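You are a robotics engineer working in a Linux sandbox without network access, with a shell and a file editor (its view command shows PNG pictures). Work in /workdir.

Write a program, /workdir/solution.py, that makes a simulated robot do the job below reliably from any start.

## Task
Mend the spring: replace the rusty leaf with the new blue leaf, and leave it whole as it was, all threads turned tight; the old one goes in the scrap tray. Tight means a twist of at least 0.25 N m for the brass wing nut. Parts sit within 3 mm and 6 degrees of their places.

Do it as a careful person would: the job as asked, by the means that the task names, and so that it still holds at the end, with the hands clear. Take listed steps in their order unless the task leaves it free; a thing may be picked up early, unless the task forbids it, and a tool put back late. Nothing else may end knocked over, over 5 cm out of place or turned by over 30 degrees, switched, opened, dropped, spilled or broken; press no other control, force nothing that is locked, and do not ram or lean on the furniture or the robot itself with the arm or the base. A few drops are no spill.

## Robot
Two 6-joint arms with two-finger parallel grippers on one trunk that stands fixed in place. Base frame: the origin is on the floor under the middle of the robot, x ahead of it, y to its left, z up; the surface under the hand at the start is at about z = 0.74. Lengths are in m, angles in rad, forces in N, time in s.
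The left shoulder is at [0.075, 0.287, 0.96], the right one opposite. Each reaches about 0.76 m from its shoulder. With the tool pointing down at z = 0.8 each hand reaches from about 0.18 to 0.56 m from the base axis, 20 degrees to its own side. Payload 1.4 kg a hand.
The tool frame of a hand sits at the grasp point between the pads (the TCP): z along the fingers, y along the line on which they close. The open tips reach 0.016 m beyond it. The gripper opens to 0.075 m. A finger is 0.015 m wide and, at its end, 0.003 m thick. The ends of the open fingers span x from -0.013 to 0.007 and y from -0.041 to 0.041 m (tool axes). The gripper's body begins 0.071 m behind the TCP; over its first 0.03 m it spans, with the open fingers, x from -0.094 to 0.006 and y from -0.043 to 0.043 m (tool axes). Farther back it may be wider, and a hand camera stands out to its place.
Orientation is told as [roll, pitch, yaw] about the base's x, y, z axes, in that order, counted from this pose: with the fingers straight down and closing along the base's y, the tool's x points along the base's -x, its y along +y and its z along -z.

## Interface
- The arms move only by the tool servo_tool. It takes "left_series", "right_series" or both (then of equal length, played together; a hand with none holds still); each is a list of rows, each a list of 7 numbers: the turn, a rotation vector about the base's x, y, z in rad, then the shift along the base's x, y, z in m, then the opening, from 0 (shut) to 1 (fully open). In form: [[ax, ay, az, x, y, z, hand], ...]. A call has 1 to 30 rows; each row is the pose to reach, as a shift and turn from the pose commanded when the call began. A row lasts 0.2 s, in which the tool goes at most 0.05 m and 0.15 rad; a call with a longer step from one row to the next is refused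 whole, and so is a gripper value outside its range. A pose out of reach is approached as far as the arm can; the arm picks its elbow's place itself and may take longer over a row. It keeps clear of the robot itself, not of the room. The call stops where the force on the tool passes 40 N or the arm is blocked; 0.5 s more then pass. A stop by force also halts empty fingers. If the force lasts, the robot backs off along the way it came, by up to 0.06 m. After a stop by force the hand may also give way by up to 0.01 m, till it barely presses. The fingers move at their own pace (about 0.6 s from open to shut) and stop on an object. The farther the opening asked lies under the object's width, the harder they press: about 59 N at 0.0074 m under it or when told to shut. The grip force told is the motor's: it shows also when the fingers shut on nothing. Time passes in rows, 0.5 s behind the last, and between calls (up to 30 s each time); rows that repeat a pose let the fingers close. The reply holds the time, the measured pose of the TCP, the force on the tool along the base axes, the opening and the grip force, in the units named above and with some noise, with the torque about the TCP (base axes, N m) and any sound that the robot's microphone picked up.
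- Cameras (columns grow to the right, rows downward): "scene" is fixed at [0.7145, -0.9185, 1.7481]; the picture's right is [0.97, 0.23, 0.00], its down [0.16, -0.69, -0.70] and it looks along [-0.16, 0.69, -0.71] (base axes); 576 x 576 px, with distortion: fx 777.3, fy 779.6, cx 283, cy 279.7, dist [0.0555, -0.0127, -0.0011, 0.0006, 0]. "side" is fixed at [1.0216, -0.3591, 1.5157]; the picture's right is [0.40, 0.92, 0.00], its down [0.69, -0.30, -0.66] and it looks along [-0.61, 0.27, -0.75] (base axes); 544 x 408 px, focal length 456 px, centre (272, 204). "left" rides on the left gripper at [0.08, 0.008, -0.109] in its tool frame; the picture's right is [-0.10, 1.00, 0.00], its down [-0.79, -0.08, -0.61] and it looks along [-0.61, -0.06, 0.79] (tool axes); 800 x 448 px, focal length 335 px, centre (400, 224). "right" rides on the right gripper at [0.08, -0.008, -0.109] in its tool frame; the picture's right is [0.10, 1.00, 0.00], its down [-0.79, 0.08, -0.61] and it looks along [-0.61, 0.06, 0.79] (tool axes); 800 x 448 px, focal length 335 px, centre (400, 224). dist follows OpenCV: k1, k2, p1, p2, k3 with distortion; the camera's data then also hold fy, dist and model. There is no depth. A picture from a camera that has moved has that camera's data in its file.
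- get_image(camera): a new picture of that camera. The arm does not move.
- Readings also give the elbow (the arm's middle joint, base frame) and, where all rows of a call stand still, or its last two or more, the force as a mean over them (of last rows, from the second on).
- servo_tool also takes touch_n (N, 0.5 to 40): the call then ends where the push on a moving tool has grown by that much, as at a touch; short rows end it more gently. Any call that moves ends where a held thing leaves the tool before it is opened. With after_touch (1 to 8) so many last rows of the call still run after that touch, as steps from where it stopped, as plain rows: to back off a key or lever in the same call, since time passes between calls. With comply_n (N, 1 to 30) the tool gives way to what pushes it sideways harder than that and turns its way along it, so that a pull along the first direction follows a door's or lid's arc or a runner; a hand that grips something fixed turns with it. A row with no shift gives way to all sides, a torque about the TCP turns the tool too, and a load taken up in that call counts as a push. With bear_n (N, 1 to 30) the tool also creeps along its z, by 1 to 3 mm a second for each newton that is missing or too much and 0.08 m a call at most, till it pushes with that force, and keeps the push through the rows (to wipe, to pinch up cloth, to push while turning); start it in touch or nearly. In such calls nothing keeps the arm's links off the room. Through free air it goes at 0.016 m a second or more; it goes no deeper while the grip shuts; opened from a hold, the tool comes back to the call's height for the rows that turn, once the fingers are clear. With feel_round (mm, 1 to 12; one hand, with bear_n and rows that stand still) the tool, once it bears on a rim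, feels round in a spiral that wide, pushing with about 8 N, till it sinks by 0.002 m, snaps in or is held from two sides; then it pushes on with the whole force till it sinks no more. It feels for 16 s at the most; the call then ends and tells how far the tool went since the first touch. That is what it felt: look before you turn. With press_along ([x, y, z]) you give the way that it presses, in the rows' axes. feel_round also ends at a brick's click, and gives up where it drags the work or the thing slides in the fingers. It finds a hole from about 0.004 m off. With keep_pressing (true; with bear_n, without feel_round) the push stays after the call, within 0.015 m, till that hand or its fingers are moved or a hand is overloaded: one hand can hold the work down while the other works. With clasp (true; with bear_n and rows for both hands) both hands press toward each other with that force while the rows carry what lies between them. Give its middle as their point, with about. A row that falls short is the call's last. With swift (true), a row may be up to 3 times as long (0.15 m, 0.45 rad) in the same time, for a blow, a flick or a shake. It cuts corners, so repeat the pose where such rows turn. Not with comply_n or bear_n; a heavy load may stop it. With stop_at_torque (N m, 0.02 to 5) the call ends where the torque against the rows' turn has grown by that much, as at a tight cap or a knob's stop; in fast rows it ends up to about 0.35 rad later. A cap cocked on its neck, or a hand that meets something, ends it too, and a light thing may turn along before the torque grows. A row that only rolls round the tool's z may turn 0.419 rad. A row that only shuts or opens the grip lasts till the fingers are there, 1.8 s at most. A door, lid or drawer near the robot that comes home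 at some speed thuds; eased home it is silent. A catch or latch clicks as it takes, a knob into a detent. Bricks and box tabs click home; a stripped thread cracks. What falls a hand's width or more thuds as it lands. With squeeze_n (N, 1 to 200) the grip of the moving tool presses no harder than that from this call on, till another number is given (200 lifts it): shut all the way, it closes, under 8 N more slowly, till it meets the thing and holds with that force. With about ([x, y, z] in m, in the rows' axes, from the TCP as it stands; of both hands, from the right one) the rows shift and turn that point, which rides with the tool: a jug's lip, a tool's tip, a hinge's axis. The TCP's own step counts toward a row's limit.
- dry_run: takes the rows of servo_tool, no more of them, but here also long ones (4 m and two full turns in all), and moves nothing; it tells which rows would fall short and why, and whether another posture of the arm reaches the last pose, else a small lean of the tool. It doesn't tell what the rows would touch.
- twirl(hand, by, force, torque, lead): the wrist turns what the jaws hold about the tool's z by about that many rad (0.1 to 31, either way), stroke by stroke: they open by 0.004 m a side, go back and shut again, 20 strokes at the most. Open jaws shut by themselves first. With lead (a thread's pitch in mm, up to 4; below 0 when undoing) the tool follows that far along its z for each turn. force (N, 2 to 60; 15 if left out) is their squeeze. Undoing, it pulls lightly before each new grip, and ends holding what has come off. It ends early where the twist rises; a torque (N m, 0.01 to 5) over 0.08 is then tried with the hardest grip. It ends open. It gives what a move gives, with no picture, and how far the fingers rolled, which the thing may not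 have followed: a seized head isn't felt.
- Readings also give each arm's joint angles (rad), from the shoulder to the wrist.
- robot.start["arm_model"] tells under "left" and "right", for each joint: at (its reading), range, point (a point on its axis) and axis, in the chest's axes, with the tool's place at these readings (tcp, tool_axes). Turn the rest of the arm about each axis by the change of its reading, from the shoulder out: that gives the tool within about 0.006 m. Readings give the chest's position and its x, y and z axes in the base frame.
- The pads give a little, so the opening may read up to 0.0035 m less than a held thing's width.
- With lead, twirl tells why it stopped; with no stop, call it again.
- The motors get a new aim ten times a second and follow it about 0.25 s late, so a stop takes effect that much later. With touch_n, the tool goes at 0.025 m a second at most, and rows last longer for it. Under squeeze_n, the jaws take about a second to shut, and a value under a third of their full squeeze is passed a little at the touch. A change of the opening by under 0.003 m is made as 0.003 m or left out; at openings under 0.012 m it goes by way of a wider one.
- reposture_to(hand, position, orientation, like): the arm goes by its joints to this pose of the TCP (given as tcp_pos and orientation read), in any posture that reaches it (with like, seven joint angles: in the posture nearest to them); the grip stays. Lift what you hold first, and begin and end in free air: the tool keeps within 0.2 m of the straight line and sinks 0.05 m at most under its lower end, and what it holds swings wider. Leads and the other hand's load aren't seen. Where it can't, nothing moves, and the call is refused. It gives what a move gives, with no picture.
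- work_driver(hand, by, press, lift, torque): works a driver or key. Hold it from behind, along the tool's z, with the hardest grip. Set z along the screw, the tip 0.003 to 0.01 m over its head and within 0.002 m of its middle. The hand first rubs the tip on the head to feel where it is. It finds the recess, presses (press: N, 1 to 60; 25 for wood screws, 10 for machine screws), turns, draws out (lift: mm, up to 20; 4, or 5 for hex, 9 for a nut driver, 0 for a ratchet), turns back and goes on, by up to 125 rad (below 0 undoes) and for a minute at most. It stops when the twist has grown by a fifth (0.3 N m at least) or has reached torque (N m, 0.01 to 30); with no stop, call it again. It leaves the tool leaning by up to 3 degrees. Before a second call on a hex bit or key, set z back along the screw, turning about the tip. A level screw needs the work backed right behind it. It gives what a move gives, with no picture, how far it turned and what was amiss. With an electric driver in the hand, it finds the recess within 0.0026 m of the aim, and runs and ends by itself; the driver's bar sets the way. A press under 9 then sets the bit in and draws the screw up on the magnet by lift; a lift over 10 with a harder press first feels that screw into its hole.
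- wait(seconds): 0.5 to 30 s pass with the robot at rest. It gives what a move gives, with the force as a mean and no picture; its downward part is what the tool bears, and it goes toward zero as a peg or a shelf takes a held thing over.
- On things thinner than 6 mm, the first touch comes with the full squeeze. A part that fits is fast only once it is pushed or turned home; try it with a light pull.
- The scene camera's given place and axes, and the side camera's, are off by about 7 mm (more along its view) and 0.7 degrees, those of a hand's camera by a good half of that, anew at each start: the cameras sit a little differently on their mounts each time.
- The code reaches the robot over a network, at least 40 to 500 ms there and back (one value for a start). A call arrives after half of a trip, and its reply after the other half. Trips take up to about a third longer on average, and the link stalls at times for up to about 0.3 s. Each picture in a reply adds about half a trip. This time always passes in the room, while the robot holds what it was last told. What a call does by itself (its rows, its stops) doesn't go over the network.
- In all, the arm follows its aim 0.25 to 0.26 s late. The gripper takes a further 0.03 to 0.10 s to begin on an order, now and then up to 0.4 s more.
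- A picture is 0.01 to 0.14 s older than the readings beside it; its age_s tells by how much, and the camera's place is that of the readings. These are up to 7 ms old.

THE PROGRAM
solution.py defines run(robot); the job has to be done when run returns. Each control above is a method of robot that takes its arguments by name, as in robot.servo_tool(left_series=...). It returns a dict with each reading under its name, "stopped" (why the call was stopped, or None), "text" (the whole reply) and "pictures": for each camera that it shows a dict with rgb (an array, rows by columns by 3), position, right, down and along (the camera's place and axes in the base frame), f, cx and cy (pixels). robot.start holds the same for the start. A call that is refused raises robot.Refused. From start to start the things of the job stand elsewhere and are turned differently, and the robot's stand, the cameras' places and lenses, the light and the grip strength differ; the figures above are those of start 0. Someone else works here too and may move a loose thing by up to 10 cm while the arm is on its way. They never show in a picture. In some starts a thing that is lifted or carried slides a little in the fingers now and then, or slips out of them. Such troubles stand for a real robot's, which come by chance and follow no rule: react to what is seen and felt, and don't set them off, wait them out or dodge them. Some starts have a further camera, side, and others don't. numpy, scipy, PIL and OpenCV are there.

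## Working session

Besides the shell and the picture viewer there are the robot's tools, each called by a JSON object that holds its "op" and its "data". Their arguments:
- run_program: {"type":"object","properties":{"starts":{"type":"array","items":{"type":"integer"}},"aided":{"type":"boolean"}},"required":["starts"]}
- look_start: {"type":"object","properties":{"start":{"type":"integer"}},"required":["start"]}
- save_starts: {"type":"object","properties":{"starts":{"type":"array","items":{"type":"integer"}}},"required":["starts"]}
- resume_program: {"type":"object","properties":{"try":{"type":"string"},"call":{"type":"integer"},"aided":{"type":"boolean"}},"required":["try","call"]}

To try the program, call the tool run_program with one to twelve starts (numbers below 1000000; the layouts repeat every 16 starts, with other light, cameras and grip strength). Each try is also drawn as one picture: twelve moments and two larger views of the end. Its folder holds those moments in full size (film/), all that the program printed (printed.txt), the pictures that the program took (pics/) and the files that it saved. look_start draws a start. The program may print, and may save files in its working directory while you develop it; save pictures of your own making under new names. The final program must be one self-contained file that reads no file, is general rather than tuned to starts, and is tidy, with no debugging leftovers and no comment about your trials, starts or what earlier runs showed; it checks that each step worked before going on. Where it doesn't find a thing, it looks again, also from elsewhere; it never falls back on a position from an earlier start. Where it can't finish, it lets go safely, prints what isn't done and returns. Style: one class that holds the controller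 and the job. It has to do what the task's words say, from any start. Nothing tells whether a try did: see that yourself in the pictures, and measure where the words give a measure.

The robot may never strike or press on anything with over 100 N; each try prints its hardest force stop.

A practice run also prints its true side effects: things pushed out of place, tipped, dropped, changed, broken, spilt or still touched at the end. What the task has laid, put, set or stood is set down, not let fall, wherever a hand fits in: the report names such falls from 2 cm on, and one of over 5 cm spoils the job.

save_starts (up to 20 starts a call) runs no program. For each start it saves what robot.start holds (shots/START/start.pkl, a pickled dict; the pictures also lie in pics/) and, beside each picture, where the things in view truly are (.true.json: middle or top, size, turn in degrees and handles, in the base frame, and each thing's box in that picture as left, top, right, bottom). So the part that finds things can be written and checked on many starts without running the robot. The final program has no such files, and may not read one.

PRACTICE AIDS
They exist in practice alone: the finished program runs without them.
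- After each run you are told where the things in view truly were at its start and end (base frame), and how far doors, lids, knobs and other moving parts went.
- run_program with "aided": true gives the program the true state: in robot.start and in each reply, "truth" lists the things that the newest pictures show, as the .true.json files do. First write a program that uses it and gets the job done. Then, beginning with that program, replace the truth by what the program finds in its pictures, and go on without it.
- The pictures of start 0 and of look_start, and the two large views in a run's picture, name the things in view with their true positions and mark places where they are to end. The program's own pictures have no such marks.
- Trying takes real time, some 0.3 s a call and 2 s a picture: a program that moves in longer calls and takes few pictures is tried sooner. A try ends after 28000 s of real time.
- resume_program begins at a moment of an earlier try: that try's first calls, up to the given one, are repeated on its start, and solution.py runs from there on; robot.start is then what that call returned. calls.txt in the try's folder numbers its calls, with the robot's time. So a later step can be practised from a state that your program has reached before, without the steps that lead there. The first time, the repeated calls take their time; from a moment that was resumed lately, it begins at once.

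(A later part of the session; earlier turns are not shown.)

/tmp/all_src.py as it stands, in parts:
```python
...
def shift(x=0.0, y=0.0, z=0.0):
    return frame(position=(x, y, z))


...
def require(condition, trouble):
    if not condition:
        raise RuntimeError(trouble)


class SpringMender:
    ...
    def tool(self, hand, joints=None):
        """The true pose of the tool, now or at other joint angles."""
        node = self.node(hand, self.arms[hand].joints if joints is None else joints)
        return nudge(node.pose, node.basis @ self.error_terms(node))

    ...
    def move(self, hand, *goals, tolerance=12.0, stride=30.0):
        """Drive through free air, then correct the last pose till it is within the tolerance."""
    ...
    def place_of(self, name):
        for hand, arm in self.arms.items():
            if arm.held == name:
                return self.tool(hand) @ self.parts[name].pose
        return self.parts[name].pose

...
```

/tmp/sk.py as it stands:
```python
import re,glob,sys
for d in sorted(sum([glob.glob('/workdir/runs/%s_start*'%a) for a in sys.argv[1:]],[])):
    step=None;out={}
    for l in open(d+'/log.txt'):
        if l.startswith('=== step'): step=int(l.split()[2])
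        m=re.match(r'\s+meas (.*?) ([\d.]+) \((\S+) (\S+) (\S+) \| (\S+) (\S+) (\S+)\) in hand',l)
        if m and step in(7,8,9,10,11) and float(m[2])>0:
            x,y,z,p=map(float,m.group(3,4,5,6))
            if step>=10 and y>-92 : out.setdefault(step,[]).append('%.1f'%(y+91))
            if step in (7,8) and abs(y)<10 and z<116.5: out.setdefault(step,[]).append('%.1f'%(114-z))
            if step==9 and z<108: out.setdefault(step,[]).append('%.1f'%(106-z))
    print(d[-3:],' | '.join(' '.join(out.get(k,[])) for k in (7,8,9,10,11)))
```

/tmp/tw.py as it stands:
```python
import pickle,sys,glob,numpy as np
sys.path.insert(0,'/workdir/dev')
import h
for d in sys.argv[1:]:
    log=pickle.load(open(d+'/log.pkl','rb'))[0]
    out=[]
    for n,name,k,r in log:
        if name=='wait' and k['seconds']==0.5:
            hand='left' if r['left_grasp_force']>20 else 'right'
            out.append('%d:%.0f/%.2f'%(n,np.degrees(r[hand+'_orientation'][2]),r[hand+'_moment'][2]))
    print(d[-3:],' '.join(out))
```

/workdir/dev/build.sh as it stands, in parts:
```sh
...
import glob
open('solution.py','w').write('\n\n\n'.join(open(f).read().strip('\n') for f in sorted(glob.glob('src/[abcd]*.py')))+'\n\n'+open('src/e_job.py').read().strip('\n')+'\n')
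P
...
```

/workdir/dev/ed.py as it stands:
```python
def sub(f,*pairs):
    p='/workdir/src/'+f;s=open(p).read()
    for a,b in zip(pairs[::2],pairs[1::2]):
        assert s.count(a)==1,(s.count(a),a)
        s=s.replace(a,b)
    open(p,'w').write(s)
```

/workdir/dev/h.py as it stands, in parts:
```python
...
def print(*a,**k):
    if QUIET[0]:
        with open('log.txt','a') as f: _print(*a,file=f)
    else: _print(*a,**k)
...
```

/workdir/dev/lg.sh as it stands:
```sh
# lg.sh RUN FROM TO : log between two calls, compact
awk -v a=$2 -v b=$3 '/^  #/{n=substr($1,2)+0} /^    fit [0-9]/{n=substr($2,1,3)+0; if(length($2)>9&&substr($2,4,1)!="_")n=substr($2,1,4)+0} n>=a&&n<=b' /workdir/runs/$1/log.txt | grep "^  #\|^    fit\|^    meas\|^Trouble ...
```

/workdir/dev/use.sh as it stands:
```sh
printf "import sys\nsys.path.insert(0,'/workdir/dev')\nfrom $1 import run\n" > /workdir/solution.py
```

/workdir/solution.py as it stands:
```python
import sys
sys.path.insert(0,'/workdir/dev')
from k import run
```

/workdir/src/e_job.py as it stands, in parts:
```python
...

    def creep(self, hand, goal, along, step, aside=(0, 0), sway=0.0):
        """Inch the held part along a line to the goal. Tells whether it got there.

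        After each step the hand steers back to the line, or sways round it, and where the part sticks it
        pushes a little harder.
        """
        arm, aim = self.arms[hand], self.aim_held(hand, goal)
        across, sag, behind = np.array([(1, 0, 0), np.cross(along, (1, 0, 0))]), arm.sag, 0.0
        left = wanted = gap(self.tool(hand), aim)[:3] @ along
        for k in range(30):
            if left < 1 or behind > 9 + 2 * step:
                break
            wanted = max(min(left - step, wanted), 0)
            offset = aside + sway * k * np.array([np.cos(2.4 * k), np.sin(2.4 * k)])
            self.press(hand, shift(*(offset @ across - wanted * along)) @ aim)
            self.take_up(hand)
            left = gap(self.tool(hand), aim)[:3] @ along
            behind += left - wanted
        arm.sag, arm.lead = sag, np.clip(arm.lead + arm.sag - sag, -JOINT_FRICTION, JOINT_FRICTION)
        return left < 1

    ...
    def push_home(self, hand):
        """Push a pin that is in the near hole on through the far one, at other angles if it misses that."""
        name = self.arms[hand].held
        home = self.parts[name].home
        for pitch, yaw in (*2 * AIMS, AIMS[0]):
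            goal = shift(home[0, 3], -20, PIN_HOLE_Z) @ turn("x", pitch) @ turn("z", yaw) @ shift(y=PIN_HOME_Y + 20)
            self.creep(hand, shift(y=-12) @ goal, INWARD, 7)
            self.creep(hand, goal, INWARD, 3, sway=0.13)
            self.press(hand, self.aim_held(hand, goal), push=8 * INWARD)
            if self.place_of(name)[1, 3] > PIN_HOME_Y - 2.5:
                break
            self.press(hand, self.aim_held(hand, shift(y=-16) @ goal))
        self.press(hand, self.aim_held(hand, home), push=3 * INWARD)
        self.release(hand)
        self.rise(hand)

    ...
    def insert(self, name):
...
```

```bash
cd /workdir && cat > /tmp/e1.py <<'E'
import sys;sys.path.insert(0,'/workdir/dev')
from ed import sub
sub('src/e_job.py',
'''    def creep(self, hand, goal, along, step, aside=(0, 0), sway=0.0):
        """Inch the held part along a line to the goal. Tells whether it got there.

        After each step the hand steers back to the line, or sways round it, and where the part sticks it
        pushes a little harder.
        """''',
'''    def creep(self, hand, goal, along, step, aside=(0, 0), sway=0.0):
        """Inch the held part along a line to the goal. Tells whether it got there.

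        After each step the hand steers back to the line, or sways round it, and where the part sticks it
        pushes a little harder. Sideways the wrist is softer than downward, so it may lag farther.
        """''',
'''            if left < 1 or behind > 9 + 2 * step:''',
'''            if left < 1 or behind > max(9 + 2 * step, 17 * along @ INWARD):''',
'''            self.creep(hand, shift(y=-12) @ goal, INWARD, 7)
''','''            self.creep(hand, shift(y=-12) @ goal, INWARD, 7)
            if self.place_of(name)[1, 3] < PIN_MOUTH_Y + 15:
                self.move(hand, shift(y=-25) @ self.tool(hand), stride=5.0)
                self.parts[name].fitted = False
                require(False, f"the {name} has missed its hole")
''')
E
python3 /tmp/e1.py && echo "0.35 3" > dev/drop.txt && sh dev/use.sh k && python3 -c "import solution"
```

```text
Traceback (most recent call last):
  File "/tmp/e1.py", line 3, in <module>
    sub('src/e_job.py',
    ~~~^^^^^^^^^^^^^^^^
  File "/workdir/dev/ed.py", line 2, in sub
    p='/workdir/src/'+f;s=open(p).read()
                          ~~~~^^^
FileNotFoundError: [Errno 2] No such file or directory: '/workdir/src/src/e_job.py'
```

{"op": "run_program", "data": {"starts": [700,701,702,703,704,705,706,707,708,709,710,711]}}

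```text
start 700: the program ran to its end; ended at 1071 s after 506 calls; force stops 0; side effects: none; picture: runs/054_start700/film.png
truly, at the start (base frame, m): long black leaf middle [0.435, 0.152, 0.804], turned -45.0 degrees; blue leaf middle [0.264, 0.213, 0.749], turned -48.0 degrees; short black leaf middle [0.435, 0.152, 0.826], turned -45.0 degrees; red clip pin middle [0.354, 0.224, 0.824], turned -45.0 degrees; red clip pin middle [0.507, 0.071, 0.824], turned -45.0 degrees; brass wing nut middle [0.435, 0.152, 0.844], turned -45.0 degrees; rusty leaf middle [0.435, 0.152, 0.815], turned -45.0 degrees; scrap top [0.53, -0.134, 0.744], turned -45.0 degrees; scrap tray middle [0.53, -0.134, 0.752], turned -45.0 degrees; leaflet middle [0.627, 0.35, 0.873], turned -53.0 degrees
truly, at the end (base frame, m): long black leaf middle [0.435, 0.152, 0.804], turned -45.0 degrees; blue leaf middle [0.434, 0.152, 0.815], turned -45.0 degrees; short black leaf middle [0.435, 0.151, 0.826], turned -45.0 degrees; red clip pin middle [0.353, 0.224, 0.824], turned -45.0 degrees; red clip pin middle [0.506, 0.071, 0.824], turned -45.0 degrees; brass wing nut middle [0.435, 0.152, 0.844], turned 47.0 degrees; rusty leaf middle [0.518, -0.121, 0.753], turned -45.0 degrees; scrap top [0.53, -0.134, 0.744], turned -45.0 degrees; leaflet middle [0.627, 0.35, 0.873], turned -53.0 degrees; scrap tray middle [0.53, -0.134, 0.752], turned -45.0 degrees
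0:#13 1:#13 2:#29 3:#47 4:#172 5:#190 6:#209 7:#242 8:#282 9:#417 10:#460 11:#505 12:#505 13:#506 t=1071 real=916

start 701: the program ran to its end; ended at 1407 s after 624 calls; force stops 0; side effects: none; picture: runs/054_start701/film.png
truly, at the start (base frame, m): long black leaf middle [0.47, 0.046, 0.804], turned -45.0 degrees; blue leaf middle [0.24, 0.139, 0.749], turned -52.0 degrees; short black leaf middle [0.47, 0.046, 0.826], turned -45.0 degrees; red clip pin middle [0.389, 0.118, 0.824], turned -45.0 degrees; red clip pin middle [0.542, -0.035, 0.824], turned -45.0 degrees; brass wing nut middle [0.47, 0.046, 0.844], turned -45.0 degrees; rusty leaf middle [0.47, 0.046, 0.815], turned -45.0 degrees; scrap top [0.566, -0.24, 0.744], turned -45.0 degrees; scrap tray middle [0.566, -0.24, 0.752], turned -45.0 degrees; leaflet middle [0.565, 0.268, 0.873], turned -25.0 degrees
truly, at the end (base frame, m): long black leaf middle [0.47, 0.046, 0.804], turned -45.0 degrees; blue leaf middle [0.47, 0.047, 0.815], turned -45.0 degrees; short black leaf middle [0.471, 0.047, 0.826], turned -45.0 degrees; red clip pin middle [0.389, 0.118, 0.824], turned -46.0 degrees; red clip pin middle [0.542, -0.035, 0.824], turned -45.0 degrees; brass wing nut middle [0.47, 0.046, 0.844], turned -45.0 degrees; rusty leaf middle [0.555, -0.232, 0.753], turned -41.0 degrees; scrap top [0.566, -0.24, 0.744], turned -45.0 degrees; leaflet middle [0.565, 0.268, 0.873], turned -25.0 degrees; scrap tray middle [0.566, -0.24, 0.752], turned -45.0 degrees
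0:#13 1:#27 2:#43 3:#61 4:#209 5:#227 6:#269 [#274 no hand can get at the blue leaf] 7:#332 8:#362 9:#512 10:#575 11:#623 12:#623 13:#624 t=1407 real=1141

start 702: the program ran to its end; ended at 1356 s after 577 calls; force stops 0; side effects: none; picture: runs/054_start702/film.png
truly, at the start (base frame, m): long black leaf middle [0.435, 0.081, 0.804], turned -45.0 degrees; blue leaf middle [0.255, 0.15, 0.749], turned -65.0 degrees; short black leaf middle [0.435, 0.081, 0.826], turned -45.0 degrees; red clip pin middle [0.354, 0.153, 0.824], turned -45.0 degrees; red clip pin middle [0.507, 0.0, 0.824], turned -45.0 degrees; brass wing nut middle [0.435, 0.081, 0.844], turned -45.0 degrees; rusty leaf middle [0.435, 0.081, 0.815], turned -45.0 degrees; scrap top [0.53, -0.205, 0.744], turned -45.0 degrees; scrap tray middle [0.53, -0.205, 0.752], turned -45.0 degrees; leaflet middle [0.602, 0.307, 0.873], turned -51.0 degrees
truly, at the end (base frame, m): long black leaf middle [0.435, 0.081, 0.804], turned -45.0 degrees; blue leaf middle [0.434, 0.081, 0.815], turned -45.0 degrees; short black leaf middle [0.436, 0.082, 0.826], turned -45.0 degrees; red clip pin middle [0.354, 0.153, 0.824], turned -45.0 degrees; red clip pin middle [0.507, 0.0, 0.824], turned -45.0 degrees; brass wing nut middle [0.435, 0.081, 0.844], turned 30.0 degrees; rusty leaf middle [0.515, -0.194, 0.753], turned 139.0 degrees; scrap top [0.53, -0.205, 0.744], turned -45.0 degrees; leaflet middle [0.602, 0.307, 0.873], turned -51.0 degrees; scrap tray middle [0.53, -0.205, 0.752], turned -45.0 degrees
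0:#13 1:#13 2:#28 3:#43 4:#178 [#186 stopped in row 3 (left hand): the held thing left the tool; the commanded pose is now the ] [#199 the short leaf is not where it was in the hand] 5:#213 6:#258 7:#291 8:#320 9:#492 10:#535 11:#576 12:#576 13:#577 t=1356 real=1102

start 703: the program ran to its end; ended at 1286 s after 617 calls; force stops 0; side effects: none; picture: runs/054_start703/film.png
truly, at the start (base frame, m): long black leaf middle [0.47, 0.046, 0.804], turned -45.0 degrees; blue leaf middle [0.305, 0.108, 0.749], turned -49.0 degrees; short black leaf middle [0.47, 0.046, 0.826], turned -45.0 degrees; red clip pin middle [0.389, 0.118, 0.824], turned -45.0 degrees; red clip pin middle [0.542, -0.035, 0.824], turned -45.0 degrees; brass wing nut middle [0.47, 0.046, 0.844], turned -45.0 degrees; rusty leaf middle [0.47, 0.046, 0.815], turned -45.0 degrees; scrap top [0.566, -0.24, 0.744], turned -45.0 degrees; scrap tray middle [0.566, -0.24, 0.752], turned -45.0 degrees; leaflet middle [0.615, 0.146, 0.873], turned -36.0 degrees
truly, at the end (base frame, m): long black leaf middle [0.47, 0.046, 0.804], turned -45.0 degrees; blue leaf middle [0.47, 0.047, 0.815], turned -45.0 degrees; short black leaf middle [0.47, 0.045, 0.826], turned -44.0 degrees; red clip pin middle [0.388, 0.117, 0.824], turned -44.0 degrees; red clip pin middle [0.542, -0.035, 0.824], turned -46.0 degrees; brass wing nut middle [0.47, 0.046, 0.844], turned 13.0 degrees; rusty leaf middle [0.551, -0.23, 0.753], turned -41.0 degrees; scrap top [0.566, -0.24, 0.744], turned -45.0 degrees; scrap tray middle [0.566, -0.24, 0.752], turned -45.0 degrees; leaflet middle [0.615, 0.146, 0.873], turned -36.0 degrees
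0:#13 1:#13 2:#29 3:#44 4:#191 5:#209 6:#252 7:#298 8:#358 9:#512 10:#567 11:#616 12:#616 13:#617 t=1285 real=1020

start 704: the program ran to its end; ended at 1222 s after 580 calls; force stops 0; side effects: none; picture: runs/054_start704/film.png
truly, at the start (base frame, m): long black leaf middle [0.47, 0.046, 0.804], turned -45.0 degrees; blue leaf middle [0.281, 0.096, 0.749], turned -50.0 degrees; short black leaf middle [0.47, 0.046, 0.826], turned -45.0 degrees; red clip pin middle [0.389, 0.118, 0.824], turned -45.0 degrees; red clip pin middle [0.542, -0.035, 0.824], turned -45.0 degrees; brass wing nut middle [0.47, 0.046, 0.844], turned -45.0 degrees; rusty leaf middle [0.47, 0.046, 0.815], turned -45.0 degrees; scrap top [0.566, -0.24, 0.744], turned -45.0 degrees; scrap tray middle [0.566, -0.24, 0.752], turned -45.0 degrees
truly, at the end (base frame, m): long black leaf middle [0.47, 0.046, 0.804], turned -45.0 degrees; blue leaf middle [0.47, 0.046, 0.815], turned -45.0 degrees; short black leaf middle [0.471, 0.046, 0.826], turned -45.0 degrees; red clip pin middle [0.389, 0.118, 0.824], turned -45.0 degrees; red clip pin middle [0.542, -0.035, 0.824], turned -45.0 degrees; brass wing nut middle [0.47, 0.046, 0.844], turned 24.0 degrees; rusty leaf middle [0.559, -0.231, 0.753], turned -41.0 degrees; scrap top [0.566, -0.24, 0.744], turned -45.0 degrees; scrap tray middle [0.566, -0.24, 0.752], turned -45.0 degrees; leaflet middle [0.69, 0.267, 0.873], turned -39.0 degrees
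0:#13 1:#13 2:#29 3:#47 4:#189 5:#210 6:#261 7:#308 8:#346 9:#494 10:#537 11:#579 12:#579 13:#580 t=1222 real=1016

start 705: the program ran to its end; ended at 1975 s after 1058 calls; force stops 0; side effects: none; picture: runs/054_start705/film.png
truly, at the start (base frame, m): long black leaf middle [0.435, 0.223, 0.804], turned -45.0 degrees; blue leaf middle [0.24, 0.177, 0.749], turned -36.0 degrees; short black leaf middle [0.435, 0.223, 0.826], turned -45.0 degrees; red clip pin middle [0.354, 0.294, 0.824], turned -45.0 degrees; red clip pin middle [0.507, 0.142, 0.824], turned -45.0 degrees; brass wing nut middle [0.435, 0.223, 0.844], turned -45.0 degrees; rusty leaf middle [0.435, 0.223, 0.815], turned -45.0 degrees; scrap top [0.53, -0.064, 0.744], turned -45.0 degrees; scrap tray middle [0.53, -0.064, 0.752], turned -45.0 degrees; leaflet middle [0.594, 0.416, 0.873], turned -63.0 degrees
truly, at the end (base frame, m): long black leaf middle [0.435, 0.223, 0.804], turned -45.0 degrees; blue leaf middle [0.435, 0.223, 0.815], turned -45.0 degrees; short black leaf middle [0.434, 0.223, 0.826], turned -45.0 degrees; red clip pin middle [0.354, 0.294, 0.824], turned -44.0 degrees; red clip pin middle [0.506, 0.142, 0.824], turned -45.0 degrees; brass wing nut middle [0.435, 0.223, 0.844], turned 46.0 degrees; rusty leaf middle [0.518, -0.053, 0.753], turned -45.0 degrees; scrap top [0.53, -0.064, 0.744], turned -45.0 degrees; leaflet middle [0.594, 0.416, 0.873], turned -63.0 degrees
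0:#13 1:#28 2:#43 3:#59 4:#180 5:#198 6:#216 7:#251 8:#297 [#463 the nut doesn't go in] [#651 the nut doesn't go in] 9:#944 10:#990 11:#1057 12:#1057 13:#1058 t=1975 real=1624

start 706: the program ran to its end; ended at 1068 s after 508 calls; force stops 0; side effects: none; picture: runs/054_start706/film.png
truly, at the start (base frame, m): long black leaf middle [0.399, 0.188, 0.804], turned -45.0 degrees; blue leaf middle [0.267, 0.146, 0.749], turned -37.0 degrees; short black leaf middle [0.399, 0.188, 0.826], turned -45.0 degrees; red clip pin middle [0.318, 0.259, 0.824], turned -45.0 degrees; red clip pin middle [0.471, 0.107, 0.824], turned -45.0 degrees; brass wing nut middle [0.399, 0.188, 0.844], turned -45.0 degrees; rusty leaf middle [0.399, 0.188, 0.815], turned -45.0 degrees; scrap top [0.495, -0.099, 0.744], turned -45.0 degrees; leaflet middle [0.5, 0.343, 0.873], turned -56.0 degrees; scrap tray middle [0.495, -0.099, 0.752], turned -45.0 degrees
truly, at the end (base frame, m): long black leaf middle [0.399, 0.188, 0.804], turned -45.0 degrees; blue leaf middle [0.399, 0.187, 0.815], turned -45.0 degrees; short black leaf middle [0.399, 0.188, 0.826], turned -45.0 degrees; red clip pin middle [0.318, 0.259, 0.824], turned -44.0 degrees; red clip pin middle [0.471, 0.107, 0.824], turned -45.0 degrees; brass wing nut middle [0.399, 0.188, 0.844], turned 39.0 degrees; rusty leaf middle [0.484, -0.089, 0.753], turned -45.0 degrees; scrap top [0.495, -0.099, 0.744], turned -45.0 degrees; leaflet middle [0.5, 0.343, 0.873], turned -56.0 degrees; scrap tray middle [0.495, -0.099, 0.752], turned -45.0 degrees
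0:#13 1:#28 2:#44 3:#60 4:#187 5:#204 6:#225 7:#257 8:#285 9:#420 10:#459 11:#507 12:#507 13:#508 t=1068 real=944

start 707: the program ran to its end; ended at 1450 s after 605 calls; force stops 0; side effects: none; picture: runs/054_start707/film.png
truly, at the start (base frame, m): long black leaf middle [0.47, 0.258, 0.804], turned -45.0 degrees; blue leaf middle [0.209, 0.439, 0.749], turned -51.0 degrees; short black leaf middle [0.47, 0.258, 0.826], turned -45.0 degrees; red clip pin middle [0.389, 0.33, 0.824], turned -45.0 degrees; red clip pin middle [0.542, 0.177, 0.824], turned -45.0 degrees; brass wing nut middle [0.47, 0.258, 0.844], turned -45.0 degrees; rusty leaf middle [0.47, 0.258, 0.815], turned -45.0 degrees; scrap top [0.566, -0.028, 0.744], turned -45.0 degrees; scrap tray middle [0.566, -0.028, 0.752], turned -45.0 degrees; leaflet middle [0.561, 0.487, 0.873], turned -66.0 degrees
truly, at the end (base frame, m): long black leaf middle [0.47, 0.258, 0.804], turned -45.0 degrees; blue leaf middle [0.471, 0.258, 0.815], turned -45.0 degrees; short black leaf middle [0.471, 0.258, 0.826], turned -45.0 degrees; red clip pin middle [0.388, 0.33, 0.824], turned -45.0 degrees; red clip pin middle [0.542, 0.177, 0.824], turned -45.0 degrees; brass wing nut middle [0.47, 0.258, 0.844], turned 50.0 degrees; rusty leaf middle [0.558, -0.021, 0.753], turned -45.0 degrees; scrap top [0.566, -0.028, 0.744], turned -45.0 degrees; leaflet middle [0.561, 0.487, 0.873], turned -66.0 degrees
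0:#13 1:#13 2:#29 3:#47 4:#181 [#189 stopped in row 8 (left hand): the held thing left the tool; the commanded pose is now the ] 5:#197 6:#217 7:#251 8:#296 9:#457 10:#501 11:#604 12:#604 13:#605 t=1450 real=1171

start 708: the program ran to its end; ended at 1277 s after 573 calls; force stops 0; side effects: none; picture: runs/054_start708/film.png
truly, at the start (base frame, m): long black leaf middle [0.435, 0.223, 0.804], turned -45.0 degrees; blue leaf middle [0.305, 0.289, 0.749], turned -139.0 degrees; short black leaf middle [0.435, 0.223, 0.826], turned -45.0 degrees; red clip pin middle [0.354, 0.294, 0.824], turned -45.0 degrees; red clip pin middle [0.507, 0.142, 0.824], turned -45.0 degrees; brass wing nut middle [0.435, 0.223, 0.844], turned -45.0 degrees; rusty leaf middle [0.435, 0.223, 0.815], turned -45.0 degrees; scrap top [0.53, -0.064, 0.744], turned -45.0 degrees; scrap tray middle [0.53, -0.064, 0.752], turned -45.0 degrees; leaflet middle [0.662, 0.426, 0.873], turned -35.0 degrees
truly, at the end (base frame, m): long black leaf middle [0.435, 0.223, 0.804], turned -45.0 degrees; blue leaf middle [0.435, 0.223, 0.815], turned 135.0 degrees; short black leaf middle [0.435, 0.224, 0.826], turned -44.0 degrees; red clip pin middle [0.353, 0.295, 0.824], turned -45.0 degrees; red clip pin middle [0.506, 0.142, 0.824], turned -45.0 degrees; brass wing nut middle [0.435, 0.223, 0.844], turned 46.0 degrees; rusty leaf middle [0.527, -0.059, 0.753], turned -45.0 degrees; scrap top [0.53, -0.064, 0.744], turned -45.0 degrees; leaflet middle [0.662, 0.426, 0.873], turned -35.0 degrees
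0:#13 1:#31 2:#48 3:#63 4:#189 5:#206 6:#236 7:#292 [#304 stopped in row 3 (left hand): the held thing left the tool; the commanded pose is now the ] 8:#343 9:#488 10:#527 11:#572 12:#572 13:#573 t=1277 real=1103

start 709: the program ran to its end; ended at 1299 s after 655 calls; force stops 0; side effects: none; picture: runs/054_start709/film.png
truly, at the start (base frame, m): long black leaf middle [0.4, 0.117, 0.804], turned -45.0 degrees; blue leaf middle [0.277, 0.191, 0.749], turned 37.0 degrees; short black leaf middle [0.4, 0.117, 0.826], turned -45.0 degrees; red clip pin middle [0.318, 0.188, 0.824], turned -45.0 degrees; red clip pin middle [0.471, 0.036, 0.824], turned -45.0 degrees; brass wing nut middle [0.4, 0.117, 0.844], turned -45.0 degrees; rusty leaf middle [0.4, 0.117, 0.815], turned -45.0 degrees; scrap top [0.426, -0.066, 0.744], turned 144.0 degrees; scrap tray middle [0.426, -0.066, 0.752], turned 144.0 degrees; leaflet middle [0.524, 0.385, 0.873], turned -43.0 degrees
truly, at the end (base frame, m): long black leaf middle [0.4, 0.117, 0.804], turned -45.0 degrees; blue leaf middle [0.399, 0.117, 0.815], turned 135.0 degrees; short black leaf middle [0.399, 0.116, 0.826], turned -45.0 degrees; red clip pin middle [0.318, 0.188, 0.824], turned -44.0 degrees; red clip pin middle [0.47, 0.035, 0.824], turned -45.0 degrees; brass wing nut middle [0.4, 0.117, 0.844], turned 26.0 degrees; rusty leaf middle [0.412, -0.059, 0.753], turned -40.0 degrees; scrap top [0.426, -0.066, 0.744], turned 144.0 degrees; leaflet middle [0.524, 0.385, 0.873], turned -43.0 degrees; scrap tray middle [0.426, -0.066, 0.752], turned 144.0 degrees
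0:#13 1:#29 2:#45 3:#63 4:#196 5:#214 6:#234 7:#268 8:#377 [#384 no hand can get at the nut] 9:#534 10:#569 11:#654 12:#654 13:#655 t=1299 real=1098

start 710: the program ran to its end; ended at 1279 s after 617 calls; force stops 0; side effects: none; picture: runs/054_start710/film.png
truly, at the start (base frame, m): long black leaf middle [0.47, 0.046, 0.804], turned -45.0 degrees; blue leaf middle [0.255, 0.145, 0.749], turned -39.0 degrees; short black leaf middle [0.47, 0.046, 0.826], turned -45.0 degrees; red clip pin middle [0.389, 0.118, 0.824], turned -45.0 degrees; red clip pin middle [0.542, -0.035, 0.824], turned -45.0 degrees; brass wing nut middle [0.47, 0.046, 0.844], turned -45.0 degrees; rusty leaf middle [0.47, 0.046, 0.815], turned -45.0 degrees; scrap top [0.566, -0.24, 0.744], turned -45.0 degrees; scrap tray middle [0.566, -0.24, 0.752], turned -45.0 degrees
truly, at the end (base frame, m): long black leaf middle [0.47, 0.046, 0.804], turned -45.0 degrees; blue leaf middle [0.47, 0.047, 0.815], turned -45.0 degrees; short black leaf middle [0.47, 0.047, 0.826], turned -45.0 degrees; red clip pin middle [0.389, 0.118, 0.824], turned -44.0 degrees; red clip pin middle [0.542, -0.034, 0.824], turned -45.0 degrees; brass wing nut middle [0.47, 0.046, 0.844], turned 22.0 degrees; rusty leaf middle [0.552, -0.23, 0.753], turned 139.0 degrees; scrap top [0.566, -0.24, 0.744], turned -45.0 degrees; scrap tray middle [0.566, -0.24, 0.752], turned -45.0 degrees
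0:#13 1:#30 2:#47 3:#64 4:#202 [#208 stopped in row 5 (left hand): the held thing left the tool; the commanded pose is now the ] 5:#233 6:#282 7:#323 8:#357 9:#511 10:#551 11:#616 12:#616 13:#617 t=1279 real=1100

start 711: the program ran to its end; ended at 1479 s after 637 calls; force stops 0; side effects: none; picture: runs/054_start711/film.png
truly, at the start (base frame, m): long black leaf middle [0.435, 0.152, 0.804], turned -45.0 degrees; blue leaf middle [0.343, 0.187, 0.749], turned -132.0 degrees; short black leaf middle [0.435, 0.152, 0.826], turned -45.0 degrees; red clip pin middle [0.354, 0.224, 0.824], turned -45.0 degrees; red clip pin middle [0.507, 0.071, 0.824], turned -45.0 degrees; brass wing nut middle [0.435, 0.152, 0.844], turned -45.0 degrees; rusty leaf middle [0.435, 0.152, 0.815], turned -45.0 degrees; scrap top [0.53, -0.134, 0.744], turned -45.0 degrees; scrap tray middle [0.53, -0.134, 0.752], turned -45.0 degrees; leaflet middle [0.613, 0.339, 0.873], turned -46.0 degrees
truly, at the end (base frame, m): long black leaf middle [0.435, 0.152, 0.804], turned -45.0 degrees; blue leaf middle [0.435, 0.152, 0.815], turned -45.0 degrees; short black leaf middle [0.435, 0.152, 0.826], turned -45.0 degrees; red clip pin middle [0.354, 0.224, 0.824], turned -44.0 degrees; red clip pin middle [0.506, 0.071, 0.824], turned -45.0 degrees; brass wing nut middle [0.435, 0.152, 0.844], turned 38.0 degrees; rusty leaf middle [0.52, -0.123, 0.753], turned -45.0 degrees; scrap top [0.53, -0.134, 0.744], turned -45.0 degrees; leaflet middle [0.613, 0.339, 0.873], turned -46.0 degrees; scrap tray middle [0.53, -0.134, 0.752], turned -45.0 degrees
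0:#13 1:#28 2:#44 3:#82 4:#213 5:#235 6:#255 7:#289 8:#318 9:#467 10:#503 11:#636 12:#636 13:#637 t=1479 real=1156
```

```bash
cd /workdir; sed -i "s#'src/e_job.py'#'e_job.py'#" /tmp/e1.py && python3 /tmp/e1.py; python3 /tmp/sk.py 054; python3 /tmp/tw.py runs/054_start7*
```

```text
700 7.2 | 7.4 | 6.4 | 8.6 | 8.9
701 7.5 | 7.7 | 4.5 | 9.0 | 9.7
702 7.3 | 6.1 | 1.2 4.1 | 8.7 | 9.1
703 -1.1 6.7 | -2.3 7.9 | 4.9 | 7.9 | 8.6
704 -0.9 9.8 | 6.2 | 5.7 | 9.4 | 9.1
705 7.5 | -0.4 6.9 | 3.0 3.1 1.4 1.4 2.4 2.6 3.0 1.3 2.1 3.2 3.2 -0.5 3.6 3.5 3.6 0.0 4.5 | 10.4 | 8.1
706 8.2 | 7.1 | 5.4 | 9.9 | 9.0
707 7.6 | 7.5 | 3.6 3.1 4.9 | 8.4 | 9.7 7.0 8.2
708 7.7 | 6.4 | 4.5 | 8.3 | 8.1
709 7.0 | 0.1 -0.3 1.9 -1.5 6.3 | 3.9 | 8.4 | 7.4
710 5.6 | 7.1 | 3.9 | 7.9 | 8.9
711 7.4 | 7.9 | 6.5 | 8.5 | 7.8 8.0 6.4 8.7
700 403:39/0.34 405:35/0.43 407:31/0.46 409:27/0.48 411:24/0.59 413:20/0.68
701 494:-52/0.39 496:-56/0.38 498:-59/0.51 500:-63/0.47 502:-67/0.41 504:-71/0.52 506:-74/0.57 508:-78/0.62
702 478:21/0.37 480:16/0.34 482:13/0.37 484:10/0.51 486:6/0.55 488:2/0.70
703 504:-10/0.34 506:-13/0.51 508:-16/0.61
704 476:18/0.40 478:14/0.39 480:11/0.48 482:7/0.45 484:2/0.48 486:-1/0.52 488:-5/0.57 490:-8/0.68
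705 932:35/0.32 934:31/0.43 936:28/0.50 938:24/0.58 940:21/0.64
706 404:34/0.35 406:30/0.42 408:27/0.50 410:22/0.45 412:19/0.48 414:15/0.52 416:12/0.64
707 439:45/0.34 441:41/0.40 443:38/0.46 445:34/0.40 447:30/0.36 449:27/0.53 451:23/0.58 453:20/0.67
708 470:46/0.30 472:43/0.43 474:39/0.40 476:35/0.39 478:32/0.47 480:28/0.55 482:24/0.59 484:21/0.68
709 516:21/0.35 518:17/0.43 520:14/0.39 522:10/0.44 524:6/0.41 526:2/0.51 528:-2/0.55 530:-5/0.65
710 495:16/0.34 497:12/0.37 499:8/0.38 501:4/0.50 503:1/0.55 505:-3/0.57 507:-6/0.71
711 449:37/0.33 451:33/0.38 453:30/0.44 455:26/0.45 457:22/0.44 459:18/0.51 461:15/0.60 463:11/0.62
```

```bash
cd /workdir && sh dev/lg.sh 054_start705 297 345 140
```

```text
fit 297 stand n 662 s0.86 a0.79 [-1.0 -0.8 -0.3 | 0.54 -0.32 0.11]
fit 297 short leaf n 262 s0.88 a0.88 [0.3 0.7 0.1 | -0.22 -0.22 -0.27]
meas short leaf 0.77 (0.3 0.7 92.1 | -0.2 -0.2 -0.2) 
=== step 9 screw the nut tight
#298 l -> (-210 93 91) off [-0.4 -0.1 1.7] F [ 0 -1 2] w 61.8 
fit 299 stand n 50 s0.76 a0.66 [1.9 -0.9 1.1 | 0.19 -0.30 -0.02]
fit 299 nut n 144 s0.97 a0.79 [0.4 0.5 -0.1 | 0.00 -0.18 0.07]
meas nut 0.76 (-210.5 95.5 -0.1 | 0.0 -0.2 90.2) 
#300 l -> (-211 94 45) off [0.2 0.2 0.7] F [ 0 -0 2] w 61.8 
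fit 301 stand n 210 s0.93 a0.91 [0.7 -0.3 -1.3 | -0.09 -0.41 -0.27]
fit 301 nut n 167 s0.98 a0.70 [0.7 0.1 -0.1 | 0.15 -0.05 0.01]
meas nut 0.69 (-210.6 96.2 -0.1 | 0.1 -0.1 90.2) 
#302 l -> (-211 94 21) off [0.5 1.1 0.2] F [-1 0 2] w 61.8 
#303 open left 0 -> 19.8 f 53
#304 l -> (-210 95 55) off [-0.5 -1.8 -1.0] F [ 0 -0 -2] w 19.8 
#305 l -> (0 -1 146) off [1.9 -0.4 -0.2] F [-0 -0 1] w 19.8 
#306 l -> (0 -1 131) off [0.4 0.4 -0.4] F [-1 -0 1] w 19.8 
fit 307 stand n 1142 s0.84 a0.59 [0.1 -0.9 -2.1 | 0.48 0.35 -0.09]
fit 307 nut n 138 s0.96 a0.84 [-0.3 0.0 0.5 | 0.94 1.77 -0.18]
meas nut 0.81 (0.7 1.7 112.9 | 0.6 2.2 125.0) in hand (4.6 0.0 19.1 | -179.1 -16.9 -179.8)
#308 l -> (0 -1 129) off [0.9 0.5 -1.0] F [2 2 0] w 19.8 
#309 l -> (0 -1 126) off [-0.3 0.1 -0.6] F [ 3 2 -1] w 19.8 
#310 l -> (0 -1 124) off [0.1 0.1 0.7] F [ 2 2 -0] w 19.8 
#311 l -> (0 -1 123) off [-0.1 0.2 0.6] F [ 3 2 -0] w 19.8 
#312 l -> (0 -1 122) off [0.2 -0.4 0.5] F [2 2 3] w 19.8 
#313 l -> (1 -1 121) off [-0.0 0.2 1.6] F [-1 -1 3] w 19.8 
#314 l -> (-0 -1 121) off [0.6 0.5 1.3] F [ 0 -0 3] w 19.8 
#315 l -> (1 -1 121) off [-0.4 0.4 1.5] F [-4 -2 1] w 19.8 
#316 l -> (0 -2 121) off [0.6 0.9 1.6] F [1 1 1] w 19.8 
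#317 l -> (-0 -0 121) off [0.1 -0.1 1.7] F [-0 -0 3] w 19.8 
#318 l -> (1 -1 121) off [-0.4 0.4 1.8] F [-4 -2 1] w 19.8 
#319 l -> (-1 -2 121) off [0.8 1.4 1.7] F [4 2 2] w 19.8 
#320 l -> (0 -0 123) off [-0.1 -0.1 0.1] F [ 1 1 -1] w 19.8 
fit 321 stand n 1162 s0.85 a0.61 [0.2 0.2 0.3 | 0.09 0.04 0.05]
fit 321 nut n 141 s0.96 a0.83 [-0.3 -0.0 0.5 | 0.62 1.87 -0.07]
meas nut 0.80 (-0.3 1.2 103.0 | -0.4 0.2 124.8) in hand (4.6 -0.0 19.0 | -179.4 -17.0 -179.9)
#322 l -> (-1 1 129) off [-0.5 -0.4 -1.4] F [-1 -1 -1] w 19.8 
fit 323 stand n 1142 s0.83 a0.61 [0.1 0.2 -0.0 | -0.00 0.07 0.06]
fit 323 nut n 144 s0.97 a0.81 [0.1 0.0 -0.4 | 0.07 0.34 -0.20]
meas nut 0.79 (-0.4 0.2 109.2 | 0.1 0.2 124.9) in hand (6.1 0.2 16.9 | -179.4 -17.4 -179.7)
#324 l -> (-0 1 124) off [1.3 0.6 1.8] F [-0 -0 2] w 19.8 
#325 l -> (-0 1 124) off [1.3 0.6 1.7] F [2 2 3] w 19.8 
#326 l -> (-0 1 124) off [1.0 0.6 1.8] F [1 0 3] w 19.8 
#327 l -> (-0 1 124) off [1.1 0.1 1.8] F [-1 0 3] w 19.8 
#328 l -> (-0 1 124) off [0.7 1.0 1.6] F [-1 -1 2] w 19.8 
#329 l -> (-0 1 124) off [0.8 0.4 1.6] F [-4 -1 3] w 19.8 
#330 l -> (-0 1 124) off [0.9 0.9 1.5] F [-2 -2 4] w 19.8 
#331 l -> (-0 1 124) off [1.0 0.7 1.5] F [-1 -0 6] w 19.8 
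#332 l -> (-0 1 124) off [1.0 0.7 1.5] F [-0 -1 5] w 19.8 
#333 l -> (-0 1 124) off [1.0 0.8 1.5] F [ 0 -0 6] w 19.8 
#334 l -> (-0 1 124) off [1.2 0.6 1.5] F [2 1 7] w 19.8 
#335 l -> (-0 1 124) off [1.2 1.0 1.7] F [2 1 4] w 19.8 
#336 l -> (-1 1 124) off [1.2 1.0 1.7] F [1 0 4] w 19.8 
#337 l -> (-0 1 124) off [1.1 0.5 1.6] F [3 2 4] w 19.8 
#338 l -> (-0 0 124) off [0.6 1.1 1.6] F [2 2 5] w 19.8 
#339 l -> (-1 1 124) off [1.3 0.3 1.6] F [-3 -1 4] w 19.8 
#340 l -> (0 1 124) off [0.1 0.2 1.5] F [-2 -1 4] w 19.8 
#341 l -> (-1 -0 124) off [1.4 0.9 1.7] F [-4 -1 3] w 19.8 
#342 l -> (-1 1 124) off [0.7 0.5 1.5] F [ 0 -1 5] w 19.8 
#343 l -> (-0 2 126) off [0.3 0.1 0.1] F [-1 -2 2] w 19.8 
fit 344 stand n 1142 s0.84 a0.60 [-0.6 0.5 0.0 | 0.00 0.08 0.08]
fit 344 nut n 144 s0.97 a0.81 [0.2 0.0 -0.4 | -0.07 0.30 -0.20]
meas nut 0.79 (1.2 1.9 108.2 | -0.6 0.0 125.0) in hand (6.0 0.2 16.9 | -179.5 -17.3 -179.7)
#345 l -> (1 -1 131) off [-1.1 -0.2 -0.5] F [-2 1 -1] w 19.8 
```

```bash
cd /workdir && cat > dev/tr.py <<'E'
def run(robot):
    for t in robot.start.get('truth',[]):
        if 'nut' in str(t) or 'long' in str(t): print(t)
E
sh dev/use.sh tr; sh dev/lg.sh 054_start705 345 465 140 | grep "^meas"; sh dev/lg.sh 054_start705 150 180 140 | grep "^meas"
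```

```text
meas nut 0.80 (-1.6 1.1 111.3 | 0.4 -0.5 125.2) in hand (4.7 0.0 18.9 | -179.4 -17.0 -179.9)
meas nut 0.79 (-0.3 1.1 102.9 | -0.8 -0.1 124.8) in hand (4.6 0.0 19.0 | -179.4 -16.9 -179.9)
meas nut 0.83 (0.6 0.0 110.0 | -0.2 0.7 124.7) in hand (6.1 0.2 16.9 | -179.6 -17.4 -179.8)
meas nut 0.81 (0.7 -0.4 104.6 | -0.0 0.4 124.9) in hand (6.2 0.1 16.7 | -179.6 -17.6 -179.7)
meas nut 0.78 (-0.3 -0.2 108.6 | 0.2 0.5 125.0) in hand (6.9 0.2 15.7 | -179.7 -17.9 -179.6)
meas nut 0.76 (1.2 -1.9 104.6 | -0.1 2.6 124.3) in hand (7.4 0.2 15.6 | -179.5 -19.9 -179.2)
meas nut 0.71 (-0.0 1.3 111.5 | -0.4 2.9 124.6) in hand (8.2 0.3 14.4 | -179.9 -23.2 -179.1)
meas nut 0.68 (0.8 0.4 109.8 | -0.7 0.0 124.9) in hand (8.2 0.2 14.3 | 179.9 -23.3 -179.1)
meas nut 0.69 (-0.3 0.1 110.5 | 0.2 -0.1 124.8) in hand (8.2 0.4 14.4 | -179.6 -23.2 -179.1)
meas nut 0.64 (0.5 1.8 110.0 | -0.6 0.3 124.9) in hand (8.3 0.3 14.3 | -179.9 -23.3 -179.2)
meas nut 0.70 (-1.9 1.9 111.7 | -0.1 -0.3 124.9) in hand (8.1 0.3 14.4 | -179.9 -23.3 -179.1)
meas nut 0.66 (2.8 1.8 109.8 | -0.2 -0.0 124.7) in hand (8.3 0.2 14.3 | 180.0 -23.5 -179.2)
meas nut 0.70 (0.2 0.3 110.2 | 0.5 -0.1 124.9) in hand (8.3 0.3 14.4 | -179.9 -23.5 -179.2)
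meas nut 0.68 (-1.7 1.6 110.0 | -0.2 -0.0 124.7) in hand (8.2 0.4 14.3 | -179.8 -23.5 -179.0)
meas nut 0.82 (0.0 -0.3 99.8 | -0.2 -0.4 121.4) 
meas nut 0.76 (0.3 -0.2 100.6 | 0.0 0.5 -58.1) 
meas nut 0.88 (-1.7 1.1 124.0 | -0.2 1.5 122.3) in hand (-0.1 -0.2 20.7 | 178.9 -16.2 -177.5)
meas nut 0.77 (-210.1 95.1 -0.2 | 0.0 -0.1 90.1) 
```

{"op": "resume_program", "data": {"try": "054_start705", "call": 321, "aided": true}}

```text
start 705: the program ran to its end; ended at 685 s after 0 calls; force stops 0; side effects: sp nut is still touched; picture: runs/055_start705/film.png
truly, at the start (base frame, m): long black leaf middle [0.435, 0.223, 0.804], turned -45.0 degrees; blue leaf middle [0.24, 0.177, 0.749], turned -36.0 degrees; short black leaf middle [0.435, 0.223, 0.826], turned -45.0 degrees; red clip pin middle [0.354, 0.294, 0.824], turned -45.0 degrees; red clip pin middle [0.507, 0.142, 0.824], turned -45.0 degrees; brass wing nut middle [0.435, 0.223, 0.844], turned -45.0 degrees; rusty leaf middle [0.435, 0.223, 0.815], turned -45.0 degrees; scrap top [0.53, -0.064, 0.744], turned -45.0 degrees; scrap tray middle [0.53, -0.064, 0.752], turned -45.0 degrees; leaflet middle [0.594, 0.416, 0.873], turned -63.0 degrees
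truly, at the end (base frame, m): long black leaf middle [0.435, 0.223, 0.804], turned -45.0 degrees; blue leaf middle [0.435, 0.223, 0.815], turned -45.0 degrees; short black leaf middle [0.434, 0.223, 0.826], turned -45.0 degrees; red clip pin middle [0.401, 0.141, 0.747], turned -135.0 degrees; red clip pin middle [0.532, 0.232, 0.747], turned -150.0 degrees; brass wing nut middle [0.435, 0.222, 0.854], turned 80.0 degrees; rusty leaf middle [0.518, -0.053, 0.753], turned -45.0 degrees; scrap top [0.53, -0.064, 0.744], turned -45.0 degrees; leaflet middle [0.594, 0.416, 0.873], turned -63.0 degrees; scrap tray middle [0.53, -0.064, 0.752], turned -45.0 degrees
{'name': 'long black leaf', 'centre': [0.435, 0.223, 0.804], 'size': [0.33, 0.035, 0.025], 'yaw': -45.0, 'tilt': 0, 'foot_top_z': [0.791, 0.816]}
{'name': 'brass wing nut', 'centre': [0.435, 0.222, 0.854], 'size': [0.049, 0.021, 0.025], 'yaw': 80.0, 'tilt': 2, 'foot_top_z': [0.841, 0.868]}
```

{"op": "resume_program", "data": {"try": "054_start705", "call": 344, "aided": true}}

```text
start 705: the program ran to its end; ended at 719 s after 0 calls; force stops 0; side effects: sp nut is still touched; picture: runs/056_start705/film.png
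truly, at the start (base frame, m): long black leaf middle [0.435, 0.223, 0.804], turned -45.0 degrees; blue leaf middle [0.24, 0.177, 0.749], turned -36.0 degrees; short black leaf middle [0.435, 0.223, 0.826], turned -45.0 degrees; red clip pin middle [0.354, 0.294, 0.824], turned -45.0 degrees; red clip pin middle [0.507, 0.142, 0.824], turned -45.0 degrees; brass wing nut middle [0.435, 0.223, 0.844], turned -45.0 degrees; rusty leaf middle [0.435, 0.223, 0.815], turned -45.0 degrees; scrap top [0.53, -0.064, 0.744], turned -45.0 degrees; scrap tray middle [0.53, -0.064, 0.752], turned -45.0 degrees; leaflet middle [0.594, 0.416, 0.873], turned -63.0 degrees
truly, at the end (base frame, m): long black leaf middle [0.435, 0.223, 0.804], turned -45.0 degrees; blue leaf middle [0.435, 0.223, 0.815], turned -45.0 degrees; short black leaf middle [0.434, 0.223, 0.826], turned -45.0 degrees; red clip pin middle [0.401, 0.141, 0.747], turned -135.0 degrees; red clip pin middle [0.532, 0.232, 0.747], turned -150.0 degrees; brass wing nut middle [0.437, 0.223, 0.858], turned 81.0 degrees; rusty leaf middle [0.518, -0.053, 0.753], turned -45.0 degrees; scrap top [0.53, -0.064, 0.744], turned -45.0 degrees; leaflet middle [0.594, 0.416, 0.873], turned -63.0 degrees; scrap tray middle [0.53, -0.064, 0.752], turned -45.0 degrees
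{'name': 'long black leaf', 'centre': [0.435, 0.223, 0.804], 'size': [0.33, 0.035, 0.025], 'yaw': -45.0, 'tilt': 0, 'foot_top_z': [0.791, 0.816]}
{'name': 'brass wing nut', 'centre': [0.437, 0.223, 0.858], 'size': [0.049, 0.021, 0.025], 'yaw': 81.0, 'tilt': 3, 'foot_top_z': [0.844, 0.872]}
```

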